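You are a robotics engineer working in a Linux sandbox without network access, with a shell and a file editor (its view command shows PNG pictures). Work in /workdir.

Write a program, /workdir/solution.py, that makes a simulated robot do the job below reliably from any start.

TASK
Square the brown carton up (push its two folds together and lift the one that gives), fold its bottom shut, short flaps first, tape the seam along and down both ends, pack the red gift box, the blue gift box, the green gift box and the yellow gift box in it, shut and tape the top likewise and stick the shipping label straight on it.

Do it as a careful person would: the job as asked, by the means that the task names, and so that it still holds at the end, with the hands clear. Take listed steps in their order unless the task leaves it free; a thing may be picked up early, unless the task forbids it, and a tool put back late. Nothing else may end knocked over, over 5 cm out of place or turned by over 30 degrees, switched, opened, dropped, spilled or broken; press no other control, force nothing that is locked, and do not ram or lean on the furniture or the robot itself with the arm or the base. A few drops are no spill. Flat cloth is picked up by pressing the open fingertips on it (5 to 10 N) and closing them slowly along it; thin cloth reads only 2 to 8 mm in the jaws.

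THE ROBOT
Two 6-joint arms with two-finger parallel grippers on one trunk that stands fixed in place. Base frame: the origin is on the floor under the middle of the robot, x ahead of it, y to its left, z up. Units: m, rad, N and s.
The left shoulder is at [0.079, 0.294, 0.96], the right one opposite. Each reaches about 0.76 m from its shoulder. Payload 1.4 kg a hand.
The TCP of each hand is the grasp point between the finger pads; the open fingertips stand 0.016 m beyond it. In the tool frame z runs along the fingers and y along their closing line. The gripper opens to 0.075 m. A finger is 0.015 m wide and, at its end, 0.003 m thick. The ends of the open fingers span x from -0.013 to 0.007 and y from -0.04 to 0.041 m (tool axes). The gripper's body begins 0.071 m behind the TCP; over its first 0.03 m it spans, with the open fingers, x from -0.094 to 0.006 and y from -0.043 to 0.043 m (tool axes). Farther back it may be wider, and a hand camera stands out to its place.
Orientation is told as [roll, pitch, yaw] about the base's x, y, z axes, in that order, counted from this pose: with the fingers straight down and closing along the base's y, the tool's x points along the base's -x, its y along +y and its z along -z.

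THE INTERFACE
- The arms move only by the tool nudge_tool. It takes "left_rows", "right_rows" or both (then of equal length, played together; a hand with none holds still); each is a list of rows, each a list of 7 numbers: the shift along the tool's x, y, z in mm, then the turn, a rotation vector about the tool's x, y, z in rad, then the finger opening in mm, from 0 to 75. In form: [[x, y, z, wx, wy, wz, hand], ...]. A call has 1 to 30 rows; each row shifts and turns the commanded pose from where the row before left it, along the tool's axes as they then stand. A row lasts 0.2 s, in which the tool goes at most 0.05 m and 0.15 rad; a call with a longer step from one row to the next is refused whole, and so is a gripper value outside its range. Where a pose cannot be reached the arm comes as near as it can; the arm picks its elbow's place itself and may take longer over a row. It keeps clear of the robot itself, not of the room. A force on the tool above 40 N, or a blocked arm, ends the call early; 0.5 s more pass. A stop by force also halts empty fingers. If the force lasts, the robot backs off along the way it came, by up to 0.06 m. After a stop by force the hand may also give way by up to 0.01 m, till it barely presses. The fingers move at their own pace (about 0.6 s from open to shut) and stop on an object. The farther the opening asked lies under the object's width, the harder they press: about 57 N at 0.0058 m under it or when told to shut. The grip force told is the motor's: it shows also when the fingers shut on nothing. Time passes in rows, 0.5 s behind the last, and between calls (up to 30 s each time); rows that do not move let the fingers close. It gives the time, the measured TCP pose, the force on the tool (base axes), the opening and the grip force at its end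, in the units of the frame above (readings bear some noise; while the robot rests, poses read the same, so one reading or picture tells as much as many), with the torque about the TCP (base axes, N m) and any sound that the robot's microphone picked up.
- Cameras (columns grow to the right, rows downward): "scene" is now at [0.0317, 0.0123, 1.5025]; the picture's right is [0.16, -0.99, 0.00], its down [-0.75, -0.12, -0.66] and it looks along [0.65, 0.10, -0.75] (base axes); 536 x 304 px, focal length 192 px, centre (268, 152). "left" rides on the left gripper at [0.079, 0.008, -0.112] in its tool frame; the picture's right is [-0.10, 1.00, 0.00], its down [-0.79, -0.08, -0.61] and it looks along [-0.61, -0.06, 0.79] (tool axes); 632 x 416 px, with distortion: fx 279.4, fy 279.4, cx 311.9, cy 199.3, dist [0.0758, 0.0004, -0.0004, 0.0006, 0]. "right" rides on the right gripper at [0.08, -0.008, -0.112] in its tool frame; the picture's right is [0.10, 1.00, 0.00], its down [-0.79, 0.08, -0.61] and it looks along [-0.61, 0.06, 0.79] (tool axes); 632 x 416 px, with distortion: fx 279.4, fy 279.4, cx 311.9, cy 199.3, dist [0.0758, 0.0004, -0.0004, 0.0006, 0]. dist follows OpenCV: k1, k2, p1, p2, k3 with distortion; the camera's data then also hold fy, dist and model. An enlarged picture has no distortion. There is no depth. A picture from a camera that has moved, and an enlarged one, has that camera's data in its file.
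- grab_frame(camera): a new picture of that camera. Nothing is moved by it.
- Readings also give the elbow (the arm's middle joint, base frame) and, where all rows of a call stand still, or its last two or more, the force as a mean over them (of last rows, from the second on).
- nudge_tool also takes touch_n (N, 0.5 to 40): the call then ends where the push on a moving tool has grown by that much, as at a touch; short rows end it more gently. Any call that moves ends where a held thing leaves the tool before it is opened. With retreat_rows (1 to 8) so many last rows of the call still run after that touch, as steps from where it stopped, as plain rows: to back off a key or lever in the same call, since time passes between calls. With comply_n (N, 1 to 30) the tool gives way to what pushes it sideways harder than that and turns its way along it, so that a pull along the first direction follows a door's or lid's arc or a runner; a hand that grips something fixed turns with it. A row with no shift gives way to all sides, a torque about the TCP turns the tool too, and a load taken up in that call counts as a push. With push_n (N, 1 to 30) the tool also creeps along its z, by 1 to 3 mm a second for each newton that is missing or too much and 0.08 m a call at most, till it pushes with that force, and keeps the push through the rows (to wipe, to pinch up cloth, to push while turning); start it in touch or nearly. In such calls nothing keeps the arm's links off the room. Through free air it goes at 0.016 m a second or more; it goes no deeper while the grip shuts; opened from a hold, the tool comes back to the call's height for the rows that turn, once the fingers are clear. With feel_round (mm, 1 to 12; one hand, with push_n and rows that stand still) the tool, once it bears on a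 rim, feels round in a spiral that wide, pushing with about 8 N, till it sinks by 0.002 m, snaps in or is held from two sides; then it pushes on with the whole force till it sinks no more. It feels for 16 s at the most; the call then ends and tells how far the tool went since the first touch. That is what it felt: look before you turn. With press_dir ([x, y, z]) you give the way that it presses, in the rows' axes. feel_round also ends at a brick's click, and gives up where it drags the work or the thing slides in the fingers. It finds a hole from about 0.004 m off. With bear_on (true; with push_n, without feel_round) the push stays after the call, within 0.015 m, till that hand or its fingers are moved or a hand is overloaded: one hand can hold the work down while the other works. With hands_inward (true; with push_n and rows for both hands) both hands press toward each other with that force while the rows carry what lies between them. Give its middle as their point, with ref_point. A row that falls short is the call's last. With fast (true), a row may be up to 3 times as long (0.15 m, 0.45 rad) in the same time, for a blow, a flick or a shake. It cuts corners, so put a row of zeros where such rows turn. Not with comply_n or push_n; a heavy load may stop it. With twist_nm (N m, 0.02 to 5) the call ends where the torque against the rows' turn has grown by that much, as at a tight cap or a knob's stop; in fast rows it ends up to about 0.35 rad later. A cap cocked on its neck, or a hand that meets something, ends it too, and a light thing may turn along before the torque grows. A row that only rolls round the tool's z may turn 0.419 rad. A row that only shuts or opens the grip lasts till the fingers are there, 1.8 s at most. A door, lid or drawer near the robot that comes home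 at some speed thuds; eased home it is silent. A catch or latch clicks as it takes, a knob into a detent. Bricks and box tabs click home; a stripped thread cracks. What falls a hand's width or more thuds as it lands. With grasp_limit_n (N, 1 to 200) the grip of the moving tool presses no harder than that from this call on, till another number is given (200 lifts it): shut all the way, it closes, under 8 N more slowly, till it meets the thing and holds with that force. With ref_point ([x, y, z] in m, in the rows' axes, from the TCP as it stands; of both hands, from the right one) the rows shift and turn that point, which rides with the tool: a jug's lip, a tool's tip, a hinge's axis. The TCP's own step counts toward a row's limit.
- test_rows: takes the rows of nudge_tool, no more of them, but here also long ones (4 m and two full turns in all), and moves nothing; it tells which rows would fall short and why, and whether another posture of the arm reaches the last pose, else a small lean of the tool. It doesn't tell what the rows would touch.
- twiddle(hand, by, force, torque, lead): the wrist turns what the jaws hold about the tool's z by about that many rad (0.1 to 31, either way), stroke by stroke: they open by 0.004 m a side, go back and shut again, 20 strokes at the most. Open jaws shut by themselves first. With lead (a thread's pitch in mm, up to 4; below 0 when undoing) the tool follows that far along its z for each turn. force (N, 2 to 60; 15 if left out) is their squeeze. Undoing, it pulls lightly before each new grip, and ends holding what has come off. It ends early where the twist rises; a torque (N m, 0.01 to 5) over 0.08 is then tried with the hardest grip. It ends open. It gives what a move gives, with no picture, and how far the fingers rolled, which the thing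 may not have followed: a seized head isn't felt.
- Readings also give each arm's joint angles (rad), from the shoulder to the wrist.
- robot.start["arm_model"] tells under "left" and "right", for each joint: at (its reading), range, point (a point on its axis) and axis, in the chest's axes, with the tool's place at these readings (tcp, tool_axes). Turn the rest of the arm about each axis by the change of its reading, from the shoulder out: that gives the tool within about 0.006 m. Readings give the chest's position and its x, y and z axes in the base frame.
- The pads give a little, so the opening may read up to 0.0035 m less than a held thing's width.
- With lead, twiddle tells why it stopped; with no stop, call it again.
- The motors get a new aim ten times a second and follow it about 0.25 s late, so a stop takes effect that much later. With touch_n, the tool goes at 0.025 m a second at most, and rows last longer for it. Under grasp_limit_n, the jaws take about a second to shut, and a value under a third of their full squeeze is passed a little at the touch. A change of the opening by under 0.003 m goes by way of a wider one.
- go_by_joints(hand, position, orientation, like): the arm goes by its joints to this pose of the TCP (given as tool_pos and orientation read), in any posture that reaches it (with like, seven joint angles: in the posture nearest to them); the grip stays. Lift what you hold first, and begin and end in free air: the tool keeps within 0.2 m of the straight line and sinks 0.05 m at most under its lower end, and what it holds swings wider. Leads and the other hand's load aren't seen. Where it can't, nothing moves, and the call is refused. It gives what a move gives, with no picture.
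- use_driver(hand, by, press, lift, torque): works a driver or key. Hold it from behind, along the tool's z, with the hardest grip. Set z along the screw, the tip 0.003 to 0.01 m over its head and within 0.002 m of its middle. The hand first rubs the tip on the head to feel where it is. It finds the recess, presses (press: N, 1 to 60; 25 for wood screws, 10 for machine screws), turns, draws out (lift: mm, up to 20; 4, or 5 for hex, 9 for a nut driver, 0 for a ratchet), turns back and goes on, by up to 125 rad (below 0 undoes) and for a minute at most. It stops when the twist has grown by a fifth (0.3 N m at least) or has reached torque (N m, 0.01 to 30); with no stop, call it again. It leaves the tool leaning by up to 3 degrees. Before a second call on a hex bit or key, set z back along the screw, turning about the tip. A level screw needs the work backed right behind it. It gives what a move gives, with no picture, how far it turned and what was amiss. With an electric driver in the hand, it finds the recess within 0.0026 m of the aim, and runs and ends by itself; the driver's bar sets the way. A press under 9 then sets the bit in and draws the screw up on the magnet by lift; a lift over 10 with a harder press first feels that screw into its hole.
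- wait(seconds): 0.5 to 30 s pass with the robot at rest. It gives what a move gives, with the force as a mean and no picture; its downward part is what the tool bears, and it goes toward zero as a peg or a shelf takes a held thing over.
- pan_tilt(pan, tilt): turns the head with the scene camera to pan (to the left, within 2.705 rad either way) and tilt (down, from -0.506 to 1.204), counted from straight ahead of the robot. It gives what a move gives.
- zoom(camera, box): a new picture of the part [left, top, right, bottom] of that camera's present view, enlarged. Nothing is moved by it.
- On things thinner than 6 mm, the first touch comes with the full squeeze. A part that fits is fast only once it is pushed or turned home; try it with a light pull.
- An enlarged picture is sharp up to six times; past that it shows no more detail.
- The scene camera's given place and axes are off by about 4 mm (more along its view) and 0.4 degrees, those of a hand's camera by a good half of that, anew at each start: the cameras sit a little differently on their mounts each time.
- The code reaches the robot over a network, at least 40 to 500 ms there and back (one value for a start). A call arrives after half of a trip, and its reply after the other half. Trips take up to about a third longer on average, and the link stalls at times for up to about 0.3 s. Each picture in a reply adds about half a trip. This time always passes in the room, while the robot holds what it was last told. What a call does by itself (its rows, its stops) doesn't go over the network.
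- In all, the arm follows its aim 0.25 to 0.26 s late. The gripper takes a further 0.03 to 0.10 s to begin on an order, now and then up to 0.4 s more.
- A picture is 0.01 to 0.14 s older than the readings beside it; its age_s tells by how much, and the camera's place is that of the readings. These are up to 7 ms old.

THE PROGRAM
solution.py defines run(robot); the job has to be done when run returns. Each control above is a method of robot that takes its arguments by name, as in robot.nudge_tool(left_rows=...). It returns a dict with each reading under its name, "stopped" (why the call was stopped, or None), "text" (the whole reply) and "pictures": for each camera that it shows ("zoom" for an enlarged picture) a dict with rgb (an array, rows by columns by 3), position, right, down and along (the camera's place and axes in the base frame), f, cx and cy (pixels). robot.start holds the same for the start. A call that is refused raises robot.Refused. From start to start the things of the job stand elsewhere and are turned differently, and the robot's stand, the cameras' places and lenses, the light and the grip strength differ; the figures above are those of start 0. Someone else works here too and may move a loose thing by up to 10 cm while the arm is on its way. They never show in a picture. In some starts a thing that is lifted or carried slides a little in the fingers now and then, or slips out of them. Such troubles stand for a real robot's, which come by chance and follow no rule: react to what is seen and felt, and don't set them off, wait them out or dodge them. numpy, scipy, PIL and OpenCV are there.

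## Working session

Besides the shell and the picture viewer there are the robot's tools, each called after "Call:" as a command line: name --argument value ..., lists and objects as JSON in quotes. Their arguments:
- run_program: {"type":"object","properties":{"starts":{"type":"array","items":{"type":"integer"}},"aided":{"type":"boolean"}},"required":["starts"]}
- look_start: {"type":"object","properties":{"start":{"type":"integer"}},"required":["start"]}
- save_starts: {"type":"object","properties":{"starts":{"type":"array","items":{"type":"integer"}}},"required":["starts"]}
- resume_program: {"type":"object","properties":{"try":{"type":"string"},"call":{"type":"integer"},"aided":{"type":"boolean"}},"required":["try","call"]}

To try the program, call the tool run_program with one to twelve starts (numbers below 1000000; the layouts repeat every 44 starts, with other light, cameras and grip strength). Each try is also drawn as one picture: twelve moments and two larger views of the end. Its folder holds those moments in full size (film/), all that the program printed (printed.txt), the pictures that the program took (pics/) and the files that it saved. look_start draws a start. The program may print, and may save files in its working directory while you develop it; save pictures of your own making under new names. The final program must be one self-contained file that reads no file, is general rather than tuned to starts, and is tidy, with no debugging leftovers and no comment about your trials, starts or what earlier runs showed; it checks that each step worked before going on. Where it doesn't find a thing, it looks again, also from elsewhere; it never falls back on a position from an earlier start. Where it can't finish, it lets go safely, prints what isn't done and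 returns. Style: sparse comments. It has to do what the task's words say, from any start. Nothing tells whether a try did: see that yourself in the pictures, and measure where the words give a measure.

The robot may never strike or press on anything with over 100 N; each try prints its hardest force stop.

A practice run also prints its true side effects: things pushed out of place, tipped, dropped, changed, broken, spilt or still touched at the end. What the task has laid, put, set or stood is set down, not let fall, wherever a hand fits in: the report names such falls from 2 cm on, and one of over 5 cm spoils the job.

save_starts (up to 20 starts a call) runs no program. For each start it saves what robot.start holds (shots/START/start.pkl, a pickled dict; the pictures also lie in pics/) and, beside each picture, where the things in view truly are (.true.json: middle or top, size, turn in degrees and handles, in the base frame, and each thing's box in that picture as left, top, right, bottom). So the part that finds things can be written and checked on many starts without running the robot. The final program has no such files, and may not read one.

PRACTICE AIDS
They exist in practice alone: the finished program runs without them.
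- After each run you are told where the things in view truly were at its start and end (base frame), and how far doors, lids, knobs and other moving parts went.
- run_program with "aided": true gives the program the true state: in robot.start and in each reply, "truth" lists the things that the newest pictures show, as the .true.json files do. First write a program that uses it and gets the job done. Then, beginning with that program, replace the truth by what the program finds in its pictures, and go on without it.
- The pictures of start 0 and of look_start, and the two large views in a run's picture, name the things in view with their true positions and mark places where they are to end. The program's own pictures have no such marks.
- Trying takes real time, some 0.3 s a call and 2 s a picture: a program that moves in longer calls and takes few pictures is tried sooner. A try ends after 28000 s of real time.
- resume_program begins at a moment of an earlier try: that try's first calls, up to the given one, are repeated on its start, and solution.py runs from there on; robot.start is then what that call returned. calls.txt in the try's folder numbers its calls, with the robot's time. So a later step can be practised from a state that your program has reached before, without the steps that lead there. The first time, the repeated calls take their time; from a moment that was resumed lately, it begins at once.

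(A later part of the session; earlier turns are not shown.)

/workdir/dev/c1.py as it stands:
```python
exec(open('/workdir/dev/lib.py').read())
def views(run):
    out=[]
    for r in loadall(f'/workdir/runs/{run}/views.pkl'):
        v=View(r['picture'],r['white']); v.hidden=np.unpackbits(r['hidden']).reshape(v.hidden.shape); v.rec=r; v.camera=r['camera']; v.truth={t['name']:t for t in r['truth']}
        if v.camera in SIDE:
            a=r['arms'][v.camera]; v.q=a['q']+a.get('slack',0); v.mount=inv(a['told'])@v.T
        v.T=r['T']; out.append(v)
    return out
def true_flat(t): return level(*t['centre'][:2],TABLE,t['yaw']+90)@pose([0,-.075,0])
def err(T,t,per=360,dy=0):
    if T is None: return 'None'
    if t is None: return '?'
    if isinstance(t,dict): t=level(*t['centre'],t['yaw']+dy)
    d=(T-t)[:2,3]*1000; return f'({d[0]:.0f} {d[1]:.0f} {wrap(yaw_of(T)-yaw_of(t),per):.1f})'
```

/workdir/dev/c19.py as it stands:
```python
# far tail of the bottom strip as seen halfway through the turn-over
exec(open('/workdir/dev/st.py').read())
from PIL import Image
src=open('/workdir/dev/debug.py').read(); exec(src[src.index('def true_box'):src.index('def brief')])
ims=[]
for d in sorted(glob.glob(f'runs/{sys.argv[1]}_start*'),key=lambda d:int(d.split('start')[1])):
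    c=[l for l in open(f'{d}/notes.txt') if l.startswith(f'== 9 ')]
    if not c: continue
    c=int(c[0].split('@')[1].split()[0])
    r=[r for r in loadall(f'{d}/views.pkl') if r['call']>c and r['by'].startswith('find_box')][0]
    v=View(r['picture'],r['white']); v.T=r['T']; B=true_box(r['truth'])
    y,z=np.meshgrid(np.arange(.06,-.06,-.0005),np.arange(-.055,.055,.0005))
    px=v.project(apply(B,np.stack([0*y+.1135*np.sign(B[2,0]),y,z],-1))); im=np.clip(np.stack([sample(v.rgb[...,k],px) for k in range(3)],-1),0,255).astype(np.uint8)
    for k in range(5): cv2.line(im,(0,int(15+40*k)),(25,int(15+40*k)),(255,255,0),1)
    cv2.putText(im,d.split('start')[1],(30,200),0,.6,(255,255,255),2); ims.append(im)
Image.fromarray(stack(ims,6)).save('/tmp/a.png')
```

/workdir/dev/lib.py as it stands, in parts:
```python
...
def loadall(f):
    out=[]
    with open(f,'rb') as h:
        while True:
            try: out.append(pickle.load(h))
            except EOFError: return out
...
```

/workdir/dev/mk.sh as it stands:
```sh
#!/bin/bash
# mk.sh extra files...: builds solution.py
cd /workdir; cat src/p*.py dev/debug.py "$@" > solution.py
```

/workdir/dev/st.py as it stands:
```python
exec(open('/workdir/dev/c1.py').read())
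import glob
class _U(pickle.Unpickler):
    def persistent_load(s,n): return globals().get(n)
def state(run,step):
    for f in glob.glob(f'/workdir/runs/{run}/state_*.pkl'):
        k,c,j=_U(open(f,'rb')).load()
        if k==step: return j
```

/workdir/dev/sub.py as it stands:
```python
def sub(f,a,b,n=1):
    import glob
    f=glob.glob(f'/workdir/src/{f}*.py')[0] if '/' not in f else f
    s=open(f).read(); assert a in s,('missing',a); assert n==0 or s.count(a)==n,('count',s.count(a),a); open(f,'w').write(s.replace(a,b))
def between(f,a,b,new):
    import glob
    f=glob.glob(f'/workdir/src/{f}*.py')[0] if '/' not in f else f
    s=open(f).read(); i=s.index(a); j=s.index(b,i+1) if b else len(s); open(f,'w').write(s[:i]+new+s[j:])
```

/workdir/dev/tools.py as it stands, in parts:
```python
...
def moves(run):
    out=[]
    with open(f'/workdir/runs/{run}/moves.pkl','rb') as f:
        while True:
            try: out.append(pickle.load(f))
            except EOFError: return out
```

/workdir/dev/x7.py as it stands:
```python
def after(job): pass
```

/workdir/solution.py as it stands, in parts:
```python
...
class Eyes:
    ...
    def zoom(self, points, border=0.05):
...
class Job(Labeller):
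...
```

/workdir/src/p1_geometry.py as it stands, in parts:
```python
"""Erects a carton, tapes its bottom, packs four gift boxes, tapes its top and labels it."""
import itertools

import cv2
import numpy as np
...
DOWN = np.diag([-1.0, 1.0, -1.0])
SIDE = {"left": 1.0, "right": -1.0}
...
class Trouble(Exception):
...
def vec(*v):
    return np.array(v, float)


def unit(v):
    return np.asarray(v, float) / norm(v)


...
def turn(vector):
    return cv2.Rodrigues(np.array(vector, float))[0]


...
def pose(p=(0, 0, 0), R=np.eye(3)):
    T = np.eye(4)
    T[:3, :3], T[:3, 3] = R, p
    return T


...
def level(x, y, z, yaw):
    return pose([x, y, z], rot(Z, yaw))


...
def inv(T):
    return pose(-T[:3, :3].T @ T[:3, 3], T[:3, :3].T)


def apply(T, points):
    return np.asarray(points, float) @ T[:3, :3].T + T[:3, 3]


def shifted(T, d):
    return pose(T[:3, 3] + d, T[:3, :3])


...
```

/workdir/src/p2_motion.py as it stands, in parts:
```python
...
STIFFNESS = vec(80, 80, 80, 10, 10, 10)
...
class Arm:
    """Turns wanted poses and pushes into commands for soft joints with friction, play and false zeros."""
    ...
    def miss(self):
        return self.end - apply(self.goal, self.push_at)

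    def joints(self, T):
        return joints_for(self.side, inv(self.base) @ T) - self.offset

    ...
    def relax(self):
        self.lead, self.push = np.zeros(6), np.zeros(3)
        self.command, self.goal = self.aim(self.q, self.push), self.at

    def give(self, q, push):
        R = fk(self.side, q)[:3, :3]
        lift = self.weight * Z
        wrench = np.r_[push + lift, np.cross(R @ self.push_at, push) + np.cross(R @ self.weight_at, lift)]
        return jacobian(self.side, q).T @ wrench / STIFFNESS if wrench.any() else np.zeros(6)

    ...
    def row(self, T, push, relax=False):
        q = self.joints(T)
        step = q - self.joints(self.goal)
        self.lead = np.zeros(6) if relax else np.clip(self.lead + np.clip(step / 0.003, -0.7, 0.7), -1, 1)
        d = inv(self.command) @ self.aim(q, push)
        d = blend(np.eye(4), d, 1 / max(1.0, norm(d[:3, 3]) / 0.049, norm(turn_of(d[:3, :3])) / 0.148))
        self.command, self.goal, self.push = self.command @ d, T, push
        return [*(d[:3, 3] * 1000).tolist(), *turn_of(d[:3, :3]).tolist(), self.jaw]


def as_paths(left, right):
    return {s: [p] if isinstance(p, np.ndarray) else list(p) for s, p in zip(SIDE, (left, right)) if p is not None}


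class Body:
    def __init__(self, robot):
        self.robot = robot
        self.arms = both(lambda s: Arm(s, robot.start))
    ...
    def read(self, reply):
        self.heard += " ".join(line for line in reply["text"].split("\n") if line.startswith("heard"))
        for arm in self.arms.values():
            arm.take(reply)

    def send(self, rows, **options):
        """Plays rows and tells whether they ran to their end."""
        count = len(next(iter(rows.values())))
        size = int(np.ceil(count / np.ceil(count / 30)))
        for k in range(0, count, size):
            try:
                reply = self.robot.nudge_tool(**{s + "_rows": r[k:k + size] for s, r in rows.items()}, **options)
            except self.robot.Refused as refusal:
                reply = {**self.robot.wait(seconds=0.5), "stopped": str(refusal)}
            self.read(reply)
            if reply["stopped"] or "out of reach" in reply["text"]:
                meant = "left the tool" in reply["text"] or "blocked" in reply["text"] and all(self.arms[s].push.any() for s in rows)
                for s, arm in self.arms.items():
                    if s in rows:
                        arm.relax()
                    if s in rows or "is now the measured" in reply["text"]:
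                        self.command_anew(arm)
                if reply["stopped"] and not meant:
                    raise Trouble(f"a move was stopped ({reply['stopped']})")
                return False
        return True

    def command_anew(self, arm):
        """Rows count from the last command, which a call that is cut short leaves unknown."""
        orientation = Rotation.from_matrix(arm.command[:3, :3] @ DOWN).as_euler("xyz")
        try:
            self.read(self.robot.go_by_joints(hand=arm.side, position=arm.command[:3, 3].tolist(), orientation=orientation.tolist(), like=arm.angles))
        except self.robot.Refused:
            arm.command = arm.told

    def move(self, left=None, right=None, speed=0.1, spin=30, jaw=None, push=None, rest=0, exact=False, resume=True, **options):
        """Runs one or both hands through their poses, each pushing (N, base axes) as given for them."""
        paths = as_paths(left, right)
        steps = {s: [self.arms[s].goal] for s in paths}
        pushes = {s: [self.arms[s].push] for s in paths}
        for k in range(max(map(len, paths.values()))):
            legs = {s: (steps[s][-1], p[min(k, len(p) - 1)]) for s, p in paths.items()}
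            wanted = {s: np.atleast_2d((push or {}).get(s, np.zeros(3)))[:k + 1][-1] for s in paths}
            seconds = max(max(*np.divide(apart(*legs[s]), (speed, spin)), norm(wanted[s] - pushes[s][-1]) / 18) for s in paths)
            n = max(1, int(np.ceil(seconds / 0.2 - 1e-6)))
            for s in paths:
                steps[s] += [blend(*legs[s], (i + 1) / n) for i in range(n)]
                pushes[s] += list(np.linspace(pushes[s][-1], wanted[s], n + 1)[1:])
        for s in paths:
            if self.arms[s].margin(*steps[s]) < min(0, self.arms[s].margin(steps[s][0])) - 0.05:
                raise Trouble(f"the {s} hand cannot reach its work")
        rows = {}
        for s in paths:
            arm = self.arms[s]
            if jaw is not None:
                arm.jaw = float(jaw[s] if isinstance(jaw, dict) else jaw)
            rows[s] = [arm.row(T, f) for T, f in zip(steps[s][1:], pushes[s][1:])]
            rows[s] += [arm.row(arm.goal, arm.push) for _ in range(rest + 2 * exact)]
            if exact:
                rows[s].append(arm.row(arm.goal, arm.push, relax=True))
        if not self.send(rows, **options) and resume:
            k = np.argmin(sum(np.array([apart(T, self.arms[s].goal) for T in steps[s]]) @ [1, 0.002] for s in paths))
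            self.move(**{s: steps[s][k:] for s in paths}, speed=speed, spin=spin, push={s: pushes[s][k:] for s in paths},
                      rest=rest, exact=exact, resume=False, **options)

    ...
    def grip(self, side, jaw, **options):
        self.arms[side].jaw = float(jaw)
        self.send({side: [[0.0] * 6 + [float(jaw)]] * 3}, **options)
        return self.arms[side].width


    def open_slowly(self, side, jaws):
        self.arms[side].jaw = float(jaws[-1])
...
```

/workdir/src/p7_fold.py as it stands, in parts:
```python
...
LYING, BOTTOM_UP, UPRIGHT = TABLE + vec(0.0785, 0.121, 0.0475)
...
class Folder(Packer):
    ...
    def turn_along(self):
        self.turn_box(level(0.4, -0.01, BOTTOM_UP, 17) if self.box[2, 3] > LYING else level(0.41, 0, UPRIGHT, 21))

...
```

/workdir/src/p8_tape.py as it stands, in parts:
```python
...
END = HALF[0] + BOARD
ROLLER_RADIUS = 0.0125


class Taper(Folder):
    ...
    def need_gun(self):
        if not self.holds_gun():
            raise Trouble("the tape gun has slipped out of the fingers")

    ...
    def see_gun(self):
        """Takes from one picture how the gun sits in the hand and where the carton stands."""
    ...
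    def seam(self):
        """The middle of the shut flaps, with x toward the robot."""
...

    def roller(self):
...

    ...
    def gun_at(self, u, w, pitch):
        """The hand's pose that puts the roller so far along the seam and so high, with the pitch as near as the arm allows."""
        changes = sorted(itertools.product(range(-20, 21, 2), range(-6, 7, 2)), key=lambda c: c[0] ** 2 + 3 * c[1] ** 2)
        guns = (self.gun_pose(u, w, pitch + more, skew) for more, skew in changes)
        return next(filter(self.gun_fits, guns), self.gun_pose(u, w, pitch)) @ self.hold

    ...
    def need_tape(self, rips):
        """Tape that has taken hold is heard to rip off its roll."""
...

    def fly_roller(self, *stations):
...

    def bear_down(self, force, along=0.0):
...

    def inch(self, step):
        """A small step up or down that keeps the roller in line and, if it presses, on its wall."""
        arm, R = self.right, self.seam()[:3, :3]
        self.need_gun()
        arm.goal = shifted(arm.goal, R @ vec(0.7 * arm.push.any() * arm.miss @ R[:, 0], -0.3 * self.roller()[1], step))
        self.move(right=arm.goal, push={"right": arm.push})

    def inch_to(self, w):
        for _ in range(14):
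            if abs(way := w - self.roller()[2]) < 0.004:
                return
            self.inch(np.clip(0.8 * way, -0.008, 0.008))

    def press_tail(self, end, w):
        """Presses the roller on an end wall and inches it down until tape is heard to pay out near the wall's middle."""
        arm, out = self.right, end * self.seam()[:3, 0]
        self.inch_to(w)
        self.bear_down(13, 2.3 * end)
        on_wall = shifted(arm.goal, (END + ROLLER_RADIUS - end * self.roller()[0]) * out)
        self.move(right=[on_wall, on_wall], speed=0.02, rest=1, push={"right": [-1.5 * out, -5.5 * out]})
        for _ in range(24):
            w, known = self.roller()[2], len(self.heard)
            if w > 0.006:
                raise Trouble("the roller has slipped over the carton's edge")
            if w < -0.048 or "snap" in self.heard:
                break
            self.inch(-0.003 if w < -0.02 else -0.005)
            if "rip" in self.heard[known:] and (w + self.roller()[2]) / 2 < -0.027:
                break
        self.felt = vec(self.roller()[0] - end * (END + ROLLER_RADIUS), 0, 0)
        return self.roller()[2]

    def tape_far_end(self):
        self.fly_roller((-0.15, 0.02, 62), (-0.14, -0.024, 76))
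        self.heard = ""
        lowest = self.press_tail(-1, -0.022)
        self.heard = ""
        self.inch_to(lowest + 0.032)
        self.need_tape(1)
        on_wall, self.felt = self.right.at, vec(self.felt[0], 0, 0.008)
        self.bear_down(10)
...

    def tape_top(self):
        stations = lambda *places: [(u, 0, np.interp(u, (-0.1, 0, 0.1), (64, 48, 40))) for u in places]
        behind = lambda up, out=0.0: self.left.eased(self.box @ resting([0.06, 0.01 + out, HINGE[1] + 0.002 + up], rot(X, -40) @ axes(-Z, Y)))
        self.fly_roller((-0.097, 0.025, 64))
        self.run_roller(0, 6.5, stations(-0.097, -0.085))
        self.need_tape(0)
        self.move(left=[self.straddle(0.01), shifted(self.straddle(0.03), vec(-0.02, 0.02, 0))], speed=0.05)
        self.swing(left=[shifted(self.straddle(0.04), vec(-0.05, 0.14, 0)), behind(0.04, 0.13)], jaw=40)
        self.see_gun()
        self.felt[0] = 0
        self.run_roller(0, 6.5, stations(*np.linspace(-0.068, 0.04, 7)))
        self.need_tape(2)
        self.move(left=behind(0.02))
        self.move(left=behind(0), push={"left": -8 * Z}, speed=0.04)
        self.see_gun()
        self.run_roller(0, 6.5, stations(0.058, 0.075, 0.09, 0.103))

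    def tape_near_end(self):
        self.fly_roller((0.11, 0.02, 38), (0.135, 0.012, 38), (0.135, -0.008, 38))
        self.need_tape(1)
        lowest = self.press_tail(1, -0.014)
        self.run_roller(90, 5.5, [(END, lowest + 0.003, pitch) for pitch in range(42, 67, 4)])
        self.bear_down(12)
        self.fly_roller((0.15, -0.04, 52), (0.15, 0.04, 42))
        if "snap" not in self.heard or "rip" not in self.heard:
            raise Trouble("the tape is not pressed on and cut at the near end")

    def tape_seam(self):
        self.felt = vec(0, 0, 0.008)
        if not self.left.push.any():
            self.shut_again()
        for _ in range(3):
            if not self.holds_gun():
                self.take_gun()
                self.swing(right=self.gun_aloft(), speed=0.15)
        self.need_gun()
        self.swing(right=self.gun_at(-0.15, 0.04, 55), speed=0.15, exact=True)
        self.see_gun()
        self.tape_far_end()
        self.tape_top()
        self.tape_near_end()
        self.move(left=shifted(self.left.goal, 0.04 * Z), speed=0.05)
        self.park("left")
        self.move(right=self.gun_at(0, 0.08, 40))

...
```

```bash
cd /workdir; c=$(grep "press_tail" runs/052_start17/notes.txt | sed -n 4p | awk '{print $1}' | tr -d '#'); sed -n "/#$((c-6)) /,/#$((c+1)) /p" runs/052_start17/notes.txt | sed 's/ t180//; s/ b\[.*\]//; s/d(0 0) //' | cut -c1-120; cat > dev/k15.py <<'EOF'
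# k15.py run from to : joints, goal joints and command joints of the right arm
exec(open('/workdir/dev/st.py').read())
for m in loadall(f'runs/{sys.argv[1]}/moves.pkl'):
    a=Arm.__new__(Arm); a.__dict__.update(m['arms']['right'])
    if int(sys.argv[2])<=m['call']<=int(sys.argv[3]) and 'right' in m['rows']:
        f=lambda v:' '.join(f'{x*1000:5.0f}' for x in v)
        print(m['call'],m['by'][:6].ljust(6),'q',f(a.q),'| q-goal',f(a.q-a.joints(a.goal)),'| lead',' '.join(f'{x:4.1f}' for x in a.lead))
        if m['by'].startswith('press'): print('   lever',np.round((a.give(a.q,unit(a.push))-a.give(a.q,np.zeros(3)))*STIFFNESS,2),'up',np.round((a.give(a.q,Z)-a.give(a.q,np.zeros(3)))*STIFFNESS,2))
EOF
python3 dev/k15.py 052_start17 $((c-5)) $c
```

```text
 #574 run_roller:1534 (89 -1 6) p41 d(10 1) T(91 -4 11) B(401 9 787) y21 t0 w90
 #575 run_roller:1534 (103 -2 5) p40 d(10 1) T(106 -4 11) B(401 9 787) y21 t0 w90 rip
 #576 fly_roller:1548 (138 -2 -21) p41 T(144 -5 -17) B(401 9 787) y21 t0 w90
 #577 inch:1558 (145 -2 -24) p43 T(150 -4 -19) B(401 9 787) y21 t0 w90
 #578 inch:1558 (143 -1 -16) p42 T(148 -3 -11) B(401 9 787) y21 t0 w90
 #579 bear_down:1551 l(445 44 839) e(-7 3 -2) F(-0 2 19) w40 B(401 9 787) y21 t0 w90
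 #580 press_tail:1572 (80 11 23) p32 T(86 9 25) B(401 9 787) y21 t0 w90
FAILED tape the top Trouble("the roller has slipped over the carton's edge") tape_seam:1638 tape_near_end:1618 press_tai
 #582 fly_roller:1548 (82 0 83) p47 T(88 -1 86) B(401 9 787) y21 t0 w90 snap
 #583 withdraw:1762 l(442 41 842) e(-3 -3 3) F(-4 3 10) w55 B(402 9 787) y21 t0 w90
 #584 withdraw:1765 l(435 59 889) e(-3 -2 -3) F(0 1 -2) w55 B(401 9 787) y21 t0 w90
 #585 park:883 l(345 358 1163) e(-0 -2 -2) F(-0 -1 -3) w55 B(401 9 787) y21 t0 w90
 #586 put_gun_back:1472 r(561 -423 993) e(-2 3 -7) F(-3 1 -5) w22 B(401 9 787) y21 t0 w90
 #587 put_gun_back:1473 r(575 -571 858) e(-6 2 -11) F(-3 2 -4) w22 
 #588 put_gun_back:1475 r(578 -568 777) e(-3 5 -7) F(-2 1 -4) w22 
 #589 put_gun_back:1476 r(583 -572 773) e(2 1 4) F(-0 1 -1) w22 
 #590 put_gun_back:1478 r(399 -547 749) e(2 1 -0) F(-2 1 -0) w22 
 #591 put_gun_back:1479 r(399 -548 749) e(3 1 -0) F(0 1 -1) w60 
 #592 put_gun_back:1480 r(398 -547 827) e(1 2 -3) F(0 0 -3) w60 
 #593 park:883 r(346 -357 1162) e(1 3 -3) F(-0 -1 2) w60 
   found tape gun (432 -528 769) 2
   box True (401 10 788) 22 c90 (90 90 90 90) | 
   box True (401 10 788) 22 c90 (90 90 90 90) | 
 #598 hold_shut:1381 l(392 9 908) e(-4 2 -4) F(-2 2 0) w75 B(401 9 787) y21 t0 w90
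 #599 hold_shut:1382 l(391 16 841) e(-5 8 -2) F(-2 4 14) w74 B(411 -0 787) y22 t0 w90
   found tape gun (432 -528 769) 2
 #601 take_gun:1440 r(398 -547 832) e(5 1 3) F(1 -1 0) w60 B(411 -0 787) y22 t0 w90
 #603 take_gun:1448 r(397 -544 792) e(-2 2 -2) F(-0 -1 -0) w60 B(411 -0 787) y22 t0 w90
 #604 take_gun:1449 r(396 -542 746) e(-3 4 -3) F(-1 0 -1) w60 B(411 -0 787) y22 t0 w90
 #605 take_gun:1450 r(399 -544 747) e(-1 2 -2) F(0 -0 1) w60 B(411 -0 787) y22 t0 w90
 #606 take_gun:1450 r(399 -545 747) e(-1 2 -2) F(-0 -1 0) w60 B(411 -1 787) y22 t0 w90
 #607 take_gun:1451 r(398 -545 747) e(-1 2 -2) F(-0 1 -1) w22 B(411 -1 787) y22 t0 w90
 #608 take_gun:1455 r(582 -570 865) e(-0 1 -4) F(-1 0 -6) w22 B(411 -1 787) y22 t0 w90
 #609 tape_seam:1632 r(566 -422 1000) e(3 4 0) F(0 -0 -6) w22 B(411 -1 787) y22 t0 w90
 #610 tape_seam:1634 r(540 65 875) e(0 0 -7) F(-0 1 -5) w22 B(411 -1 787) y22 t0 w90
   hold (-43 -18 -20) 18
 #613 fly_roller:1548 (-138 -1 -25) p73 T(-130 -13 -26) B(412 -1 787) y22 t0 w90
 #614 bear_down:1551 l(394 18 840) e(-2 10 -2) F(-2 3 16) w75 B(412 -1 787) y22 t0 w90
 #615 press_tail:1572 (-125 -2 -23) p74 T(-124 -13 -22) B(412 -1 787) y22 t0 w90 rip
 #616 inch:1558 (-125 -2 -24) p73 T(-125 -12 -24) B(412 -1 787) y22 t0 w90
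 #617 inch:1558 (-125 -2 -28) p73 T(-125 -13 -28) B(412 -1 787) y22 t0 w90
 #618 inch:1558 (-124 -2 -30) p72 T(-123 -13 -30) B(412 -1 787) y22 t0 w90
 #619 inch:1558 (-125 -2 -31) p72 T(-123 -13 -30) B(412 -1 787) y22 t0 w90
 #620 inch:1558 (-125 -2 -32) p72 T(-124 -12 -31) B(412 -1 787) y22 t0 w90
 #621 inch:1558 (-125 -2 -32) p72 T(-125 -11 -33) B(411 -1 787) y22 t0 w90
 #622 inch:1558 (-124 -2 -33) p72 T(-124 -12 -34) B(411 -1 787) y22 t0 w90
 #623 inch:1558 (-124 -1 -36) p72 T(-125 -11 -35) B(411 -1 787) y22 t0 w90
 #624 inch:1558 (-125 -1 -37) p72 T(-124 -11 -37) B(411 -1 787) y22 t0 w90
 #625 inch:1558 (-124 -1 -40) p72 T(-126 -10 -39) B(411 -1 787) y22 t0 w90
 #626 inch:1558 (-124 -1 -40) p72 T(-126 -10 -39) B(411 -1 787) y22 t0 w90
 #627 inch:1558 (-124 -2 -40) p72 T(-125 -10 -39) B(411 -1 787) y22 t0 w90
 #628 inch:1558 (-124 -2 -40) p72 T(-125 -10 -39) B(411 -1 787) y22 t0 w90
 #629 inch:1558 (-124 -2 -40) p72 T(-125 -10 -39) B(411 -1 787) y22 t0 w90
 #630 inch:1558 (-124 -2 -41) p72 T(-125 -10 -39) B(411 -1 787) y22 t0 w90
 #631 inch:1558 (-124 -2 -41) p72 T(-125 -10 -39) B(411 -1 787) y22 t0 w90
 #632 inch:1558 (-124 -1 -41) p72 T(-125 -10 -39) B(411 -1 787) y22 t0 w90
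 #633 inch:1558 (-124 -1 -42) p72 T(-125 -12 -39) B(411 -1 787) y22 t0 w90
 #634 inch:1558 (-124 -1 -41) p72 T(-124 -12 -40) B(411 -1 787) y22 t0 w90
 #635 inch:1558 (-125 -2 -42) p71 T(-124 -12 -40) B(411 -1 787) y22 t0 w90
 #636 inch:1558 (-124 -2 -44) p71 T(-124 -11 -40) B(411 -1 787) y22 t0 w90
 #637 inch:1558 (-127 -1 -49) p71 T(-127 -10 -48) B(411 -1 787) y22 t0 w90
 #638 inch:1558 (-127 -1 -51) p71 T(-128 -10 -49) B(411 -1 787) y22 t0 w90
 #639 inch:1558 (-125 0 -51) p71 T(-127 -10 -48) B(411 -1 787) y22 t0 w90
 #640 inch:1558 (-125 2 -46) p71 T(-126 -6 -46) B(411 -1 787) y22 t0 w90
 #641 inch:1558 (-124 4 -44) p72 T(-125 -6 -43) B(411 -1 787) y22 t0 w90
 #642 inch:1558 (-124 4 -43) p72 T(-125 -5 -43) B(411 -1 787) y22 t0 w90
 #643 inch:1558 (-123 5 -35) p72 T(-124 -2 -33) B(411 -1 787) y22 t0 w90 rip
 #644 inch:1558 (-123 5 -34) p72 T(-123 -2 -33) B(411 -1 787) y22 t0 w90
 #645 inch:1558 (-123 5 -31) p72 T(-124 -2 -30) B(411 -1 787) y22 t0 w90
 #646 inch:1558 (-123 5 -26) p72 T(-126 -5 -25) B(411 -1 787) y22 t0 w90
 #647 inch:1558 (-124 4 -21) p72 T(-126 -6 -20) B(411 -1 787) y22 t0 w90
 #648 bear_down:1551 l(396 18 841) e(-0 11 -2) F(-2 4 15) w75 B(411 -1 787) y22 t0 w90 rip
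 #649 fly_roller:1548 (-134 2 47) p69 T(-130 -11 48) B(411 -1 787) y22 t0 w90
   hold (-41 -18 -19) 21
 #652 fly_roller:1548 (-96 -3 23) p66 T(-94 -3 24) B(411 -1 787) y22 t0 w90
 #653 run_roller:1534 (-89 -0 10) p67 T(-87 -1 11) B(411 -1 787) y22 t0 w90 rip
 #654 run_roller:1534 (-89 0 9) p62 d(-6 0) T(-87 -1 12) B(411 -1 787) y22 t0 w90
 #655 tape_top:1604 l(387 23 870) e(2 5 -3) F(2 -2 -2) w75 B(411 -1 787) y22 t0 w90
 #656 tape_top:1605 l(410 151 879) e(-3 -1 -2) F(-3 -0 0) w40 B(411 -1 787) y22 t0 w90
   hold (-38 -19 -19) 22
 #659 run_roller:1534 (-75 -2 11) p57 d(-6 -0) T(-74 -2 12) B(411 -1 787) y22 t0 w90
 #660 run_roller:1534 (-55 -2 11) p55 d(-2 1) T(-54 -3 11) B(411 -1 787) y22 t0 w90 rip, rip
 #661 run_roller:1534 (-35 -2 10) p53 d(0 1) T(-36 -3 12) B(411 -1 787) y22 t0 w90 rip
 #662 run_roller:1534 (-17 -2 10) p50 d(2 2) T(-17 -2 12) B(411 -1 787) y22 t0 w90 rip
 #663 run_roller:1534 (1 -2 9) p48 d(3 3) T(0 -3 11) B(411 -1 787) y22 t0 w90 rip
 #664 run_roller:1534 (19 -2 9) p46 d(5 3) T(19 -2 12) B(411 -1 787) y22 t0 w90 rip
 #665 run_roller:1534 (36 -2 9) p45 d(7 4) T(35 -3 12) B(411 -1 787) y22 t0 w90
 #666 tape_top:1610 l(459 31 859) e(-3 -1 -2) F(-3 1 -1) w40 B(411 -1 787) y22 t0 w90
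 #667 tape_top:1611 l(457 36 842) e(-5 4 0) F(-2 3 15) w40 B(411 -1 787) y22 t0 w90 rip
   hold (-42 -20 -20) 21
 #670 run_roller:1534 (57 -1 6) p44 d(8 5) T(59 -4 12) B(411 -1 787) y22 t0 w90 rip
 #671 run_roller:1534 (72 -1 6) p42 d(9 5) T(75 -3 11) B(411 -1 787) y22 t0 w90 rip
 #672 run_roller:1534 (88 -3 5) p41 d(10 6) T(91 -4 11) B(411 -1 787) y22 t0 w90
 #673 run_roller:1534 (104 -3 5) p41 d(11 6) T(107 -7 10) B(411 -1 787) y22 t0 w90 rip
 #674 fly_roller:1548 (138 -3 -21) p39 T(144 -4 -18) B(411 -1 787) y22 t0 w90
 #675 inch:1558 (143 -3 -23) p40 T(147 -4 -19) B(411 -1 787) y22 t0 w90
 #676 inch:1558 (140 -2 -14) p40 T(146 -5 -10) B(411 -1 787) y22 t0 w90
 #677 bear_down:1551 l(454 35 839) e(-7 3 -2) F(0 3 20) w40 B(411 -1 787) y22 t0 w90
 #678 press_tail:1572 (118 2 -7) p39 T(127 -1 -7) B(411 -1 787) y22 t0 w90 rip
 #679 inch:1558 (118 2 -10) p39 T(126 -0 -9) B(411 -1 787) y22 t0 w90
 #680 inch:1558 (116 1 -13) p40 T(126 -4 -13) B(411 -1 787) y22 t0 w90
 #681 inch:1558 (116 -0 -18) p40 T(126 -5 -19) B(411 -1 787) y22 t0 w90
 #682 inch:1558 (115 -0 -24) p41 T(127 -5 -25) B(411 -1 787) y22 t0 w90 rip
 #683 inch:1558 (115 -1 -28) p41 T(127 -4 -29) B(411 -1 787) y22 t0 w90
 #684 inch:1558 (115 -1 -32) p42 T(128 -5 -34) B(411 -1 787) y22 t0 w90
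 #685 inch:1558 (115 -1 -35) p41 T(127 -5 -37) B(411 -1 787) y22 t0 w90
 #686 inch:1558 (115 -1 -39) p42 T(126 -5 -41) B(411 -1 787) y22 t0 w90 rip
 #687 run_roller:1534 (116 -1 -39) p43 T(127 -5 -40) B(411 -1 787) y22 t0 w90
 #688 run_roller:1534 (116 -1 -38) p47 d(-2 0) T(125 -5 -38) B(411 -1 787) y22 t0 w90 snap
 #689 bear_down:1551 l(455 35 839) e(-6 3 -3) F(-3 2 16) w40 B(411 -1 787) y22 t0 w90
 #690 fly_roller:1548 (143 -3 35) p43 T(150 -6 38) B(411 -1 787) y22 t0 w90
 #691 tape_seam:1639 l(461 32 880) e(-0 0 -2) F(-0 -0 -0) w40 B(411 -1 787) y22 t0 w90
 #692 park:883 l(346 358 1163) e(1 -2 -2) F(1 -0 -2) w40 B(412 -1 787) y22 t0 w90
 #693 tape_seam:1641 r(421 4 913) e(2 1 -2) F(-2 -0 -4) w22 B(412 -1 787) y22 t0 w90
== 19 put the tape gun back after the top @694 1304s
 #695 put_gun_back:1472 r(563 -422 994) e(-0 3 -6) F(-3 1 -6) w22 B(412 -1 787) y22 t0 w90
 #696 put_gun_back:1473 r(578 -572 858) e(-4 2 -11) F(-2 3 -5) w22 
 #697 put_gun_back:1475 r(579 -567 778) e(-2 6 -6) F(-1 1 -4) w22 
 #698 put_gun_back:1476 r(583 -571 772) e(2 3 3) F(0 0 -2) w22 
 #699 put_gun_back:1478 r(399 -547 750) e(3 1 1) F(-2 0 -1) w22 
 #700 put_gun_back:1479 r(399 -547 750) e(3 1 0) F(-0 -0 0) w60 
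 #701 put_gun_back:1480 r(398 -546 827) e(1 3 -2) F(-0 0 -1) w60 
 #702 park:883 r(346 -356 1163) e(1 4 -2) F(0 -2 2) w60 
   found tape gun (433 -528 769) 2
== 20 lay the label on @704 1327s
   box True (410 -0 788) 22 c90 (90 90 90 90) | 
   found label (646 -382 815) -7
 #707 take_label:1682 r(561 -370 818) e(-3 2 -7) F(1 0 -0) w40 B(411 -1 787) y22 t0 w90
 #708 take_label:1683 r(604 -372 819) e(-0 5 -1) F(-0 1 -1) w40 B(411 -1 787) y22 t0 w90
 #709 take_label:1684 r(604 -373 819) e(-0 4 -1) F(-0 1 -0) w40 B(411 -1 787) y22 t0 w90
 #710 take_label:1684 r(604 -373 819) e(-0 4 -1) F(0 -0 0) w40 B(411 -1 787) y22 t0 w90
 #711 take_label:1685 r(605 -374 823) e(1 3 3) F(-1 -0 1) w0 B(411 -1 787) y22 t0 w90
 #712 take_label:1686 r(554 -370 902) e(-0 1 -3) F(2 -1 -2) w0 B(411 -1 787) y22 t0 w90
 #713 bring_label:1702 r(396 -34 917) e(0 1 -3) F(1 1 0) w0 B(412 -1 787) y22 t0 w90
 #716 lay_label:1713 r(392 -35 884) e(-1 -2 -3) F(-0 -0 2) w0 B(412 -1 787) y22 t0 w90
 #717 lay_label:1714 r(383 -34 855) e(1 4 4) F(-1 -0 0) w0 B(412 -1 787) y22 t0 w90
 #718 lay_label:1715 l(437 -9 851) e(-10 5 -10) F(0 1 1) w35 B(411 -1 787) y22 t0 w90
 #719 lay_label:1716 l(440 -12 842) e(-7 3 2) F(-0 4 14) w35 B(411 -1 787) y22 t0 w90
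 #720 lay_label:1717 r(383 -34 854) e(1 4 3) F(-0 0 -0) w12 B(411 -1 787) y22 t0 w90
 #721 lay_label:1719 r(351 -51 853) e(-1 -0 -2) F(2 1 -1) w12 B(411 -1 787) y22 t0 w90
 #722 lay_label:1720 r(344 -48 919) e(2 7 5) F(-0 1 -2) w12 B(411 -1 787) y22 t0 w90
 #723 park:883 r(348 -359 1163) e(2 1 -2) F(-0 1 -4) w12 B(411 -1 787) y22 t0 w90
 #724 lay_label:1722 l(440 -12 845) e(-6 2 -11) F(-1 1 -1) w35 B(411 -1 787) y22 t0 w90
== 21 press the label down @725 1377s
 #726 press_label:1725 l(441 -12 846) e(-6 2 -10) F(-1 0 -2) w35 B(411 -1 787) y22 t0 w90
 #727 press_label:1727 l(443 -14 849) e(-4 0 -7) F(-1 -0 -2) w35 B(411 -1 787) y22 t0 w90
 #728 press_label:1727 l(454 -36 850) e(-2 3 -5) F(-0 1 -1) w35 B(411 -1 787) y22 t0 w90
 #729 press_label:1727 l(431 9 848) e(-5 -0 -8) F(0 0 -2) w35 B(411 -1 787) y22 t0 w90
 #730 press_label:1727 l(390 -31 847) e(-5 5 -9) F(0 0 -2) w35 B(412 -1 787) y22 t0 w90
 #731 press_label:1727 l(403 -58 850) e(-1 2 -5) F(0 1 -1) w35 B(412 -2 787) y22 t0 w90
 #732 press_label:1727 l(377 -10 846) e(-8 2 -10) F(0 0 -3) w35 B(412 -2 787) y22 t0 w90
 #733 park:883 l(343 359 1160) e(-2 -1 -4) F(0 -2 -1) w35 
   box True (410 -1 788) 22 c90 (90 90 90 90) | 
== end @737 1401s
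575 run_ro q   364  -357  2832  -228   325  1575 | q-goal     4     3     3   -14    -3    15 | lead -1.0 -1.0  1.0  1.0 -1.0 -1.0
576 fly_ro q   344  -404  2940  -173   293  1469 | q-goal    15     7    18   -50    13    49 | lead  0.0  0.0  0.0  0.0  0.0  0.0
577 inch:1 q   342  -419  2936  -120   292  1452 | q-goal    18    20    30   -50    14    43 | lead  0.0  0.0  0.0  0.0  0.0  0.0
578 inch:1 q   341  -456  2908   -54   293  1446 | q-goal    20    19    29   -57    17    47 | lead  0.0  0.0  0.0  0.0  0.0  0.0
580 press_ q   335  -364  2811  -194   340  1406 | q-goal     9     7   -24  -128    62    -4 | lead  1.0  1.0 -1.0 -1.0  0.9  1.0
   lever [-0.15 -0.09 -0.33 -0.18  0.12 -0.09] up [ 0.   -0.32 -0.42 -0.21 -0.11 -0.1 ]
```

```bash
cd /workdir; rm -f /tmp/a.png; python3 dev/c19.py 052; ls -la /tmp/a.png
```

```text
-rw-r--r-- 1 agent agent 105016 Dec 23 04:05 /tmp/a.png
```

View /tmp/a.png

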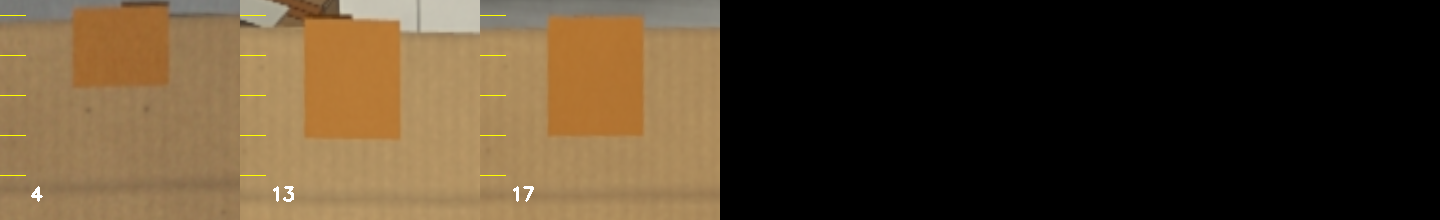

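```bash
cd /workdir; cat dev/sub.py; cat > /tmp/e.py <<'EOF'
exec(open('/workdir/dev/sub.py').read())
f='/workdir/src/p8_tape.py'; s=open(f).read()
a=s.index('    def inch(self, step):'); b=s.index('    def tape_top(self):')
s=s[:a]+'''    def inch(self, step):
        """A small step up or down a wall that keeps the roller in line."""
        arm = self.right
        self.need_gun()
        arm.goal = shifted(arm.goal, -0.4 * self.roller()[1] * self.seam()[:3, 1])
        self.move(right=shifted(arm.goal, step * Z), speed=abs(step) / 0.6, push={"right": arm.push})

    def press_tail(self, end, pitch):
        """Presses the roller on an end wall and inches it down until tape is heard to pay out near the wall's middle."""
        arm, out = self.right, end * self.seam()[:3, 0]
        arm.goal, self.felt = arm.at, SAG * Z
        on_wall = self.gun_at(end * (END + ROLLER_RADIUS), -0.024, pitch)
        self.move(right=[on_wall, on_wall], speed=0.02, rest=1, push={"right": [-1.5 * out, -5 * out]})
        for _ in range(20):
            w, known = self.roller()[2], len(self.heard)
            if w > 0.006:
                raise Trouble("the roller has slipped over the carton's edge")
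            if w < -0.046 or arm.miss[2] > 0.018 or "snap" in self.heard:
                break
            self.inch(-0.003)
            if "rip" in self.heard[:known] and "rip" in self.heard[known:] and (w + self.roller()[2]) / 2 < -0.027:
                break
        self.felt = vec(self.roller()[0] - end * (END + ROLLER_RADIUS), 0, 0)
        return self.roller()[2]

    def tape_far_end(self):
        self.fly_roller((-0.15, 0.02, 62), (-0.14, -0.022, 76))
        self.bear_down(18, -3)
        self.heard = ""
        lowest = self.press_tail(-1, 80)
        self.heard = ""
        for _ in range(10):
            if self.roller()[2] < min(lowest + 0.027, -0.01):
                self.inch(0.007)
        self.need_tape(1)
        on_wall, self.felt = self.right.at, vec(self.felt[0], 0, SAG)
        self.fly_roller((-0.128, 0.008, 75), (-0.13, 0.025, 70))
        self.bear_down(10)
        self.see_gun()
        self.felt[0] = np.clip(apply(inv(self.seam()) @ on_wall, self.right.push_at)[0] + END + ROLLER_RADIUS - 0.006, -0.008, 0.008)

'''+s[b:]
s=s.replace('''        self.fly_roller((0.11, 0.02, 38), (0.135, 0.012, 38), (0.135, -0.008, 38))
        self.need_tape(1)
        lowest = self.press_tail(1, -0.014)
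''','''        self.fly_roller((0.11, 0.02, 38), (0.135, 0.012, 38), (0.135, -0.012, 38))
        self.need_tape(1)
        self.bear_down(13, 2.3)
        lowest = self.press_tail(1, 38)
''')
s=s.replace("ROLLER_RADIUS = 0.0125\n","ROLLER_RADIUS = 0.0125\nSAG = 0.006\n").replace("self.felt = vec(0, 0, 0.008)","self.felt = SAG * Z")
s=s.replace("c[0] ** 2 + 3 * c[1] ** 2","c[0] ** 2 + 1.3 * c[1] ** 2")
open(f,'w').write(s)
f='/workdir/src/p7_fold.py'; s=open(f).read()
s=s.replace("level(0.4, -0.01, BOTTOM_UP, 17) if self.box[2, 3] > LYING else level(0.41, 0, UPRIGHT, 21)","level(0.392, -0.01, BOTTOM_UP, 16) if self.box[2, 3] > LYING else level(0.407, 0, UPRIGHT, 21)")
open(f,'w').write(s)
f='/workdir/src/p2_motion.py'; s=open(f).read()
a=s.index('        orientation = Rotation.from_matrix(arm.command'); b=s.index('    def move(')
s=s[:a]+'''        for T in (arm.command, shifted(arm.command, vec(0, 0.015 * SIDE[arm.side], 0.02))):
            orientation = Rotation.from_matrix(T[:3, :3] @ DOWN).as_euler("xyz")
            try:
                self.read(self.robot.go_by_joints(hand=arm.side, position=T[:3, 3].tolist(), orientation=orientation.tolist(), like=arm.angles))
                arm.command = T
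                return
            except self.robot.Refused:
                arm.command = arm.told

'''+s[b:]
s=s.replace("        return self.arms[side].width\n\n\n","        return self.arms[side].width\n\n")
open(f,'w').write(s)
EOF
python3 /tmp/e.py; sed -n '297,302p' runs/052_start16/calls.txt | cut -c1-300; cat dev/s.sh
```

```text
def sub(f,a,b,n=1):
    import glob
    f=glob.glob(f'/workdir/src/{f}*.py')[0] if '/' not in f else f
    s=open(f).read(); assert a in s,('missing',a); assert n==0 or s.count(a)==n,('count',s.count(a),a); open(f,'w').write(s.replace(a,b))
def between(f,a,b,new):
    import glob
    f=glob.glob(f'/workdir/src/{f}*.py')[0] if '/' not in f else f
    s=open(f).read(); i=s.index(a); j=s.index(b,i+1) if b else len(s); open(f,'w').write(s[:i]+new+s[j:])
297 559.8 s nudge_tool
298 561.9 s nudge_tool
299 562.9 s nudge_tool
300 566.1 s nudge_tool
301 570.4 s nudge_tool
302 570.6 s zoom
# summary of a multi-start run
cd /workdir; for d in $(ls -d runs/$1_* | sort -V); do echo "$(basename $d): $(grep '^==' $d/notes.txt | tail -1)"; grep -E "FAILED|## label|   > (stopped|.* out of reach)" $d/notes.txt | cut -c1-${W:-210} | sed 's/^/     /'; done
```

```bash
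cd /workdir; head -12 src/p1_geometry.py; cat > /tmp/e.py <<'EOF'
exec(open('/workdir/dev/sub.py').read())
between('p2','                for s, arm in self.arms.items():\n                    if s in rows:','    def move(','''                measured, short = "is now the measured" in reply["text"], re.search(r"out of reach.*?row (\\d+)", reply["text"])
                for s, arm in self.arms.items():
                    guess = arm.told if measured or s not in rows else arm.command_before(rows[s][k + (int(short[1]) if short else 0):])
                    if s in rows:
                        arm.relax()
                    if s in rows or measured:
                        self.command_anew(arm, guess)
                if reply["stopped"] and not meant:
                    raise Trouble(f"a move was stopped ({reply['stopped']})")
                return False
        return True

    def command_anew(self, arm, guess):
        """Rows count from the last command, which a call that is cut short leaves uncertain."""
        orientation = Rotation.from_matrix(arm.command[:3, :3] @ DOWN).as_euler("xyz")
        try:
            self.read(self.robot.go_by_joints(hand=arm.side, position=arm.command[:3, 3].tolist(), orientation=orientation.tolist(), like=arm.angles))
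        except self.robot.Refused:
            arm.command = guess

''')
sub('p2','''self.jaw]


def as_paths''','''self.jaw]

    def command_before(self, rows):
        T = self.command
        for row in reversed(rows):
            T = T @ inv(pose(np.divide(row[:3], 1000), turn(np.array(row[3:6]))))
        return T


def as_paths''')
sub('p1','import itertools\n','import itertools\nimport re\n')
EOF
python3 /tmp/e.py; cat runs/05[0-2]*/notes.txt | grep "   >" | sed 's/[0-9.]\+/N/g' | sort | uniq -c | sort -rn | cut -c1-260 | head -20
```

```text
"""Erects a carton, tapes its bottom, packs four gift boxes, tapes its top and labels it."""
import itertools

import cv2
import numpy as np
from scipy.ndimage import map_coordinates, median_filter
from scipy.optimize import least_squares
from scipy.spatial.transform import Rotation

TABLE, TABLE_WIDTH = 0.74, 1.3
X, Y, Z = np.eye(3)
DOWN = np.diag([-1.0, 1.0, -1.0])
      6    > right hand out of reach, approached as far as the arm can: row N (row N: the arm can't take that pose from this posture; short by N m and N rad)
      3    > the left forearm leant on something, up to N N
      3    > stopped in row N (right hand): the held thing left the tool; the commanded pose is now the measured one
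      3    > stopped in row N (left hand): the held thing left the tool; the commanded pose is now the measured one
      1    > stopped in row N (right hand): the force on the tool passed its limit at N N (the readings are from after the stop); the commanded pose is now the measured one
      1    > stopped in row N (left hand): the force on the tool passed its limit at N N (the readings are from after the stop); the commanded pose is now the measured one
      1    > stopped in row N (left hand): the arm was blocked (hand on something outside); the commanded pose is now the measured one
      1    > left hand out of reach, approached as far as the arm can: row N (row N: the arm would meet the other arm; short by N m and N rad)
```

```bash
cd /workdir; grep -A1 "leant on" runs/05[0-2]*/notes.txt | cut -c1-190; cat > dev/x8.py <<'EOF'
exec(open('/workdir/dev/x7.py').read())
EOF
cat dev/x7.py > dev/x8.py; cat >> dev/x8.py <<'EOF'
_sv=Job.survey
def sv(s):
    _sv(s); L=np.concatenate(s.leaflet); s.eyes.zoom(L[L[:,2]<2].mean(0)[None]*[1,1,0]+[0,0,.84],.16)
Job.survey=sv
EOF
bash dev/mk.sh dev/x8.py; python3 -c "import ast;ast.parse(open('solution.py').read())"
```

```text
runs/051_start16/notes.txt:   > the left forearm leant on something, up to 4 N
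runs/051_start16/notes.txt- #502 stow:1103 l(359 49 776) e(8 -2 2) F(0 -1 -1) w56 r(65 40 0)t0 b(63 -32 1)t0 g(-32 35 0)t5 y(-27 -32 11)t11 B(390 42 788) y90 t0 w89 b[90 90 90 90]
--
runs/051_start16/notes.txt:   > the left forearm leant on something, up to 8 N
runs/051_start16/notes.txt- #579 park:875 l(350 359 1162) e(5 -1 -3) F(0 -1 -2) w75 B(398 5 787) y22 t0 w89 b[- - 90 -] t[88 88 52 53]
--
runs/051_start16/notes.txt:   > the left forearm leant on something, up to 6 N
runs/051_start16/notes.txt- #647 park:875 l(350 361 1162) e(4 1 -3) F(0 -0 -2) w75 B(397 5 787) y22 t0 w89 b[- - 90 -] t[88 88 53 53]
```

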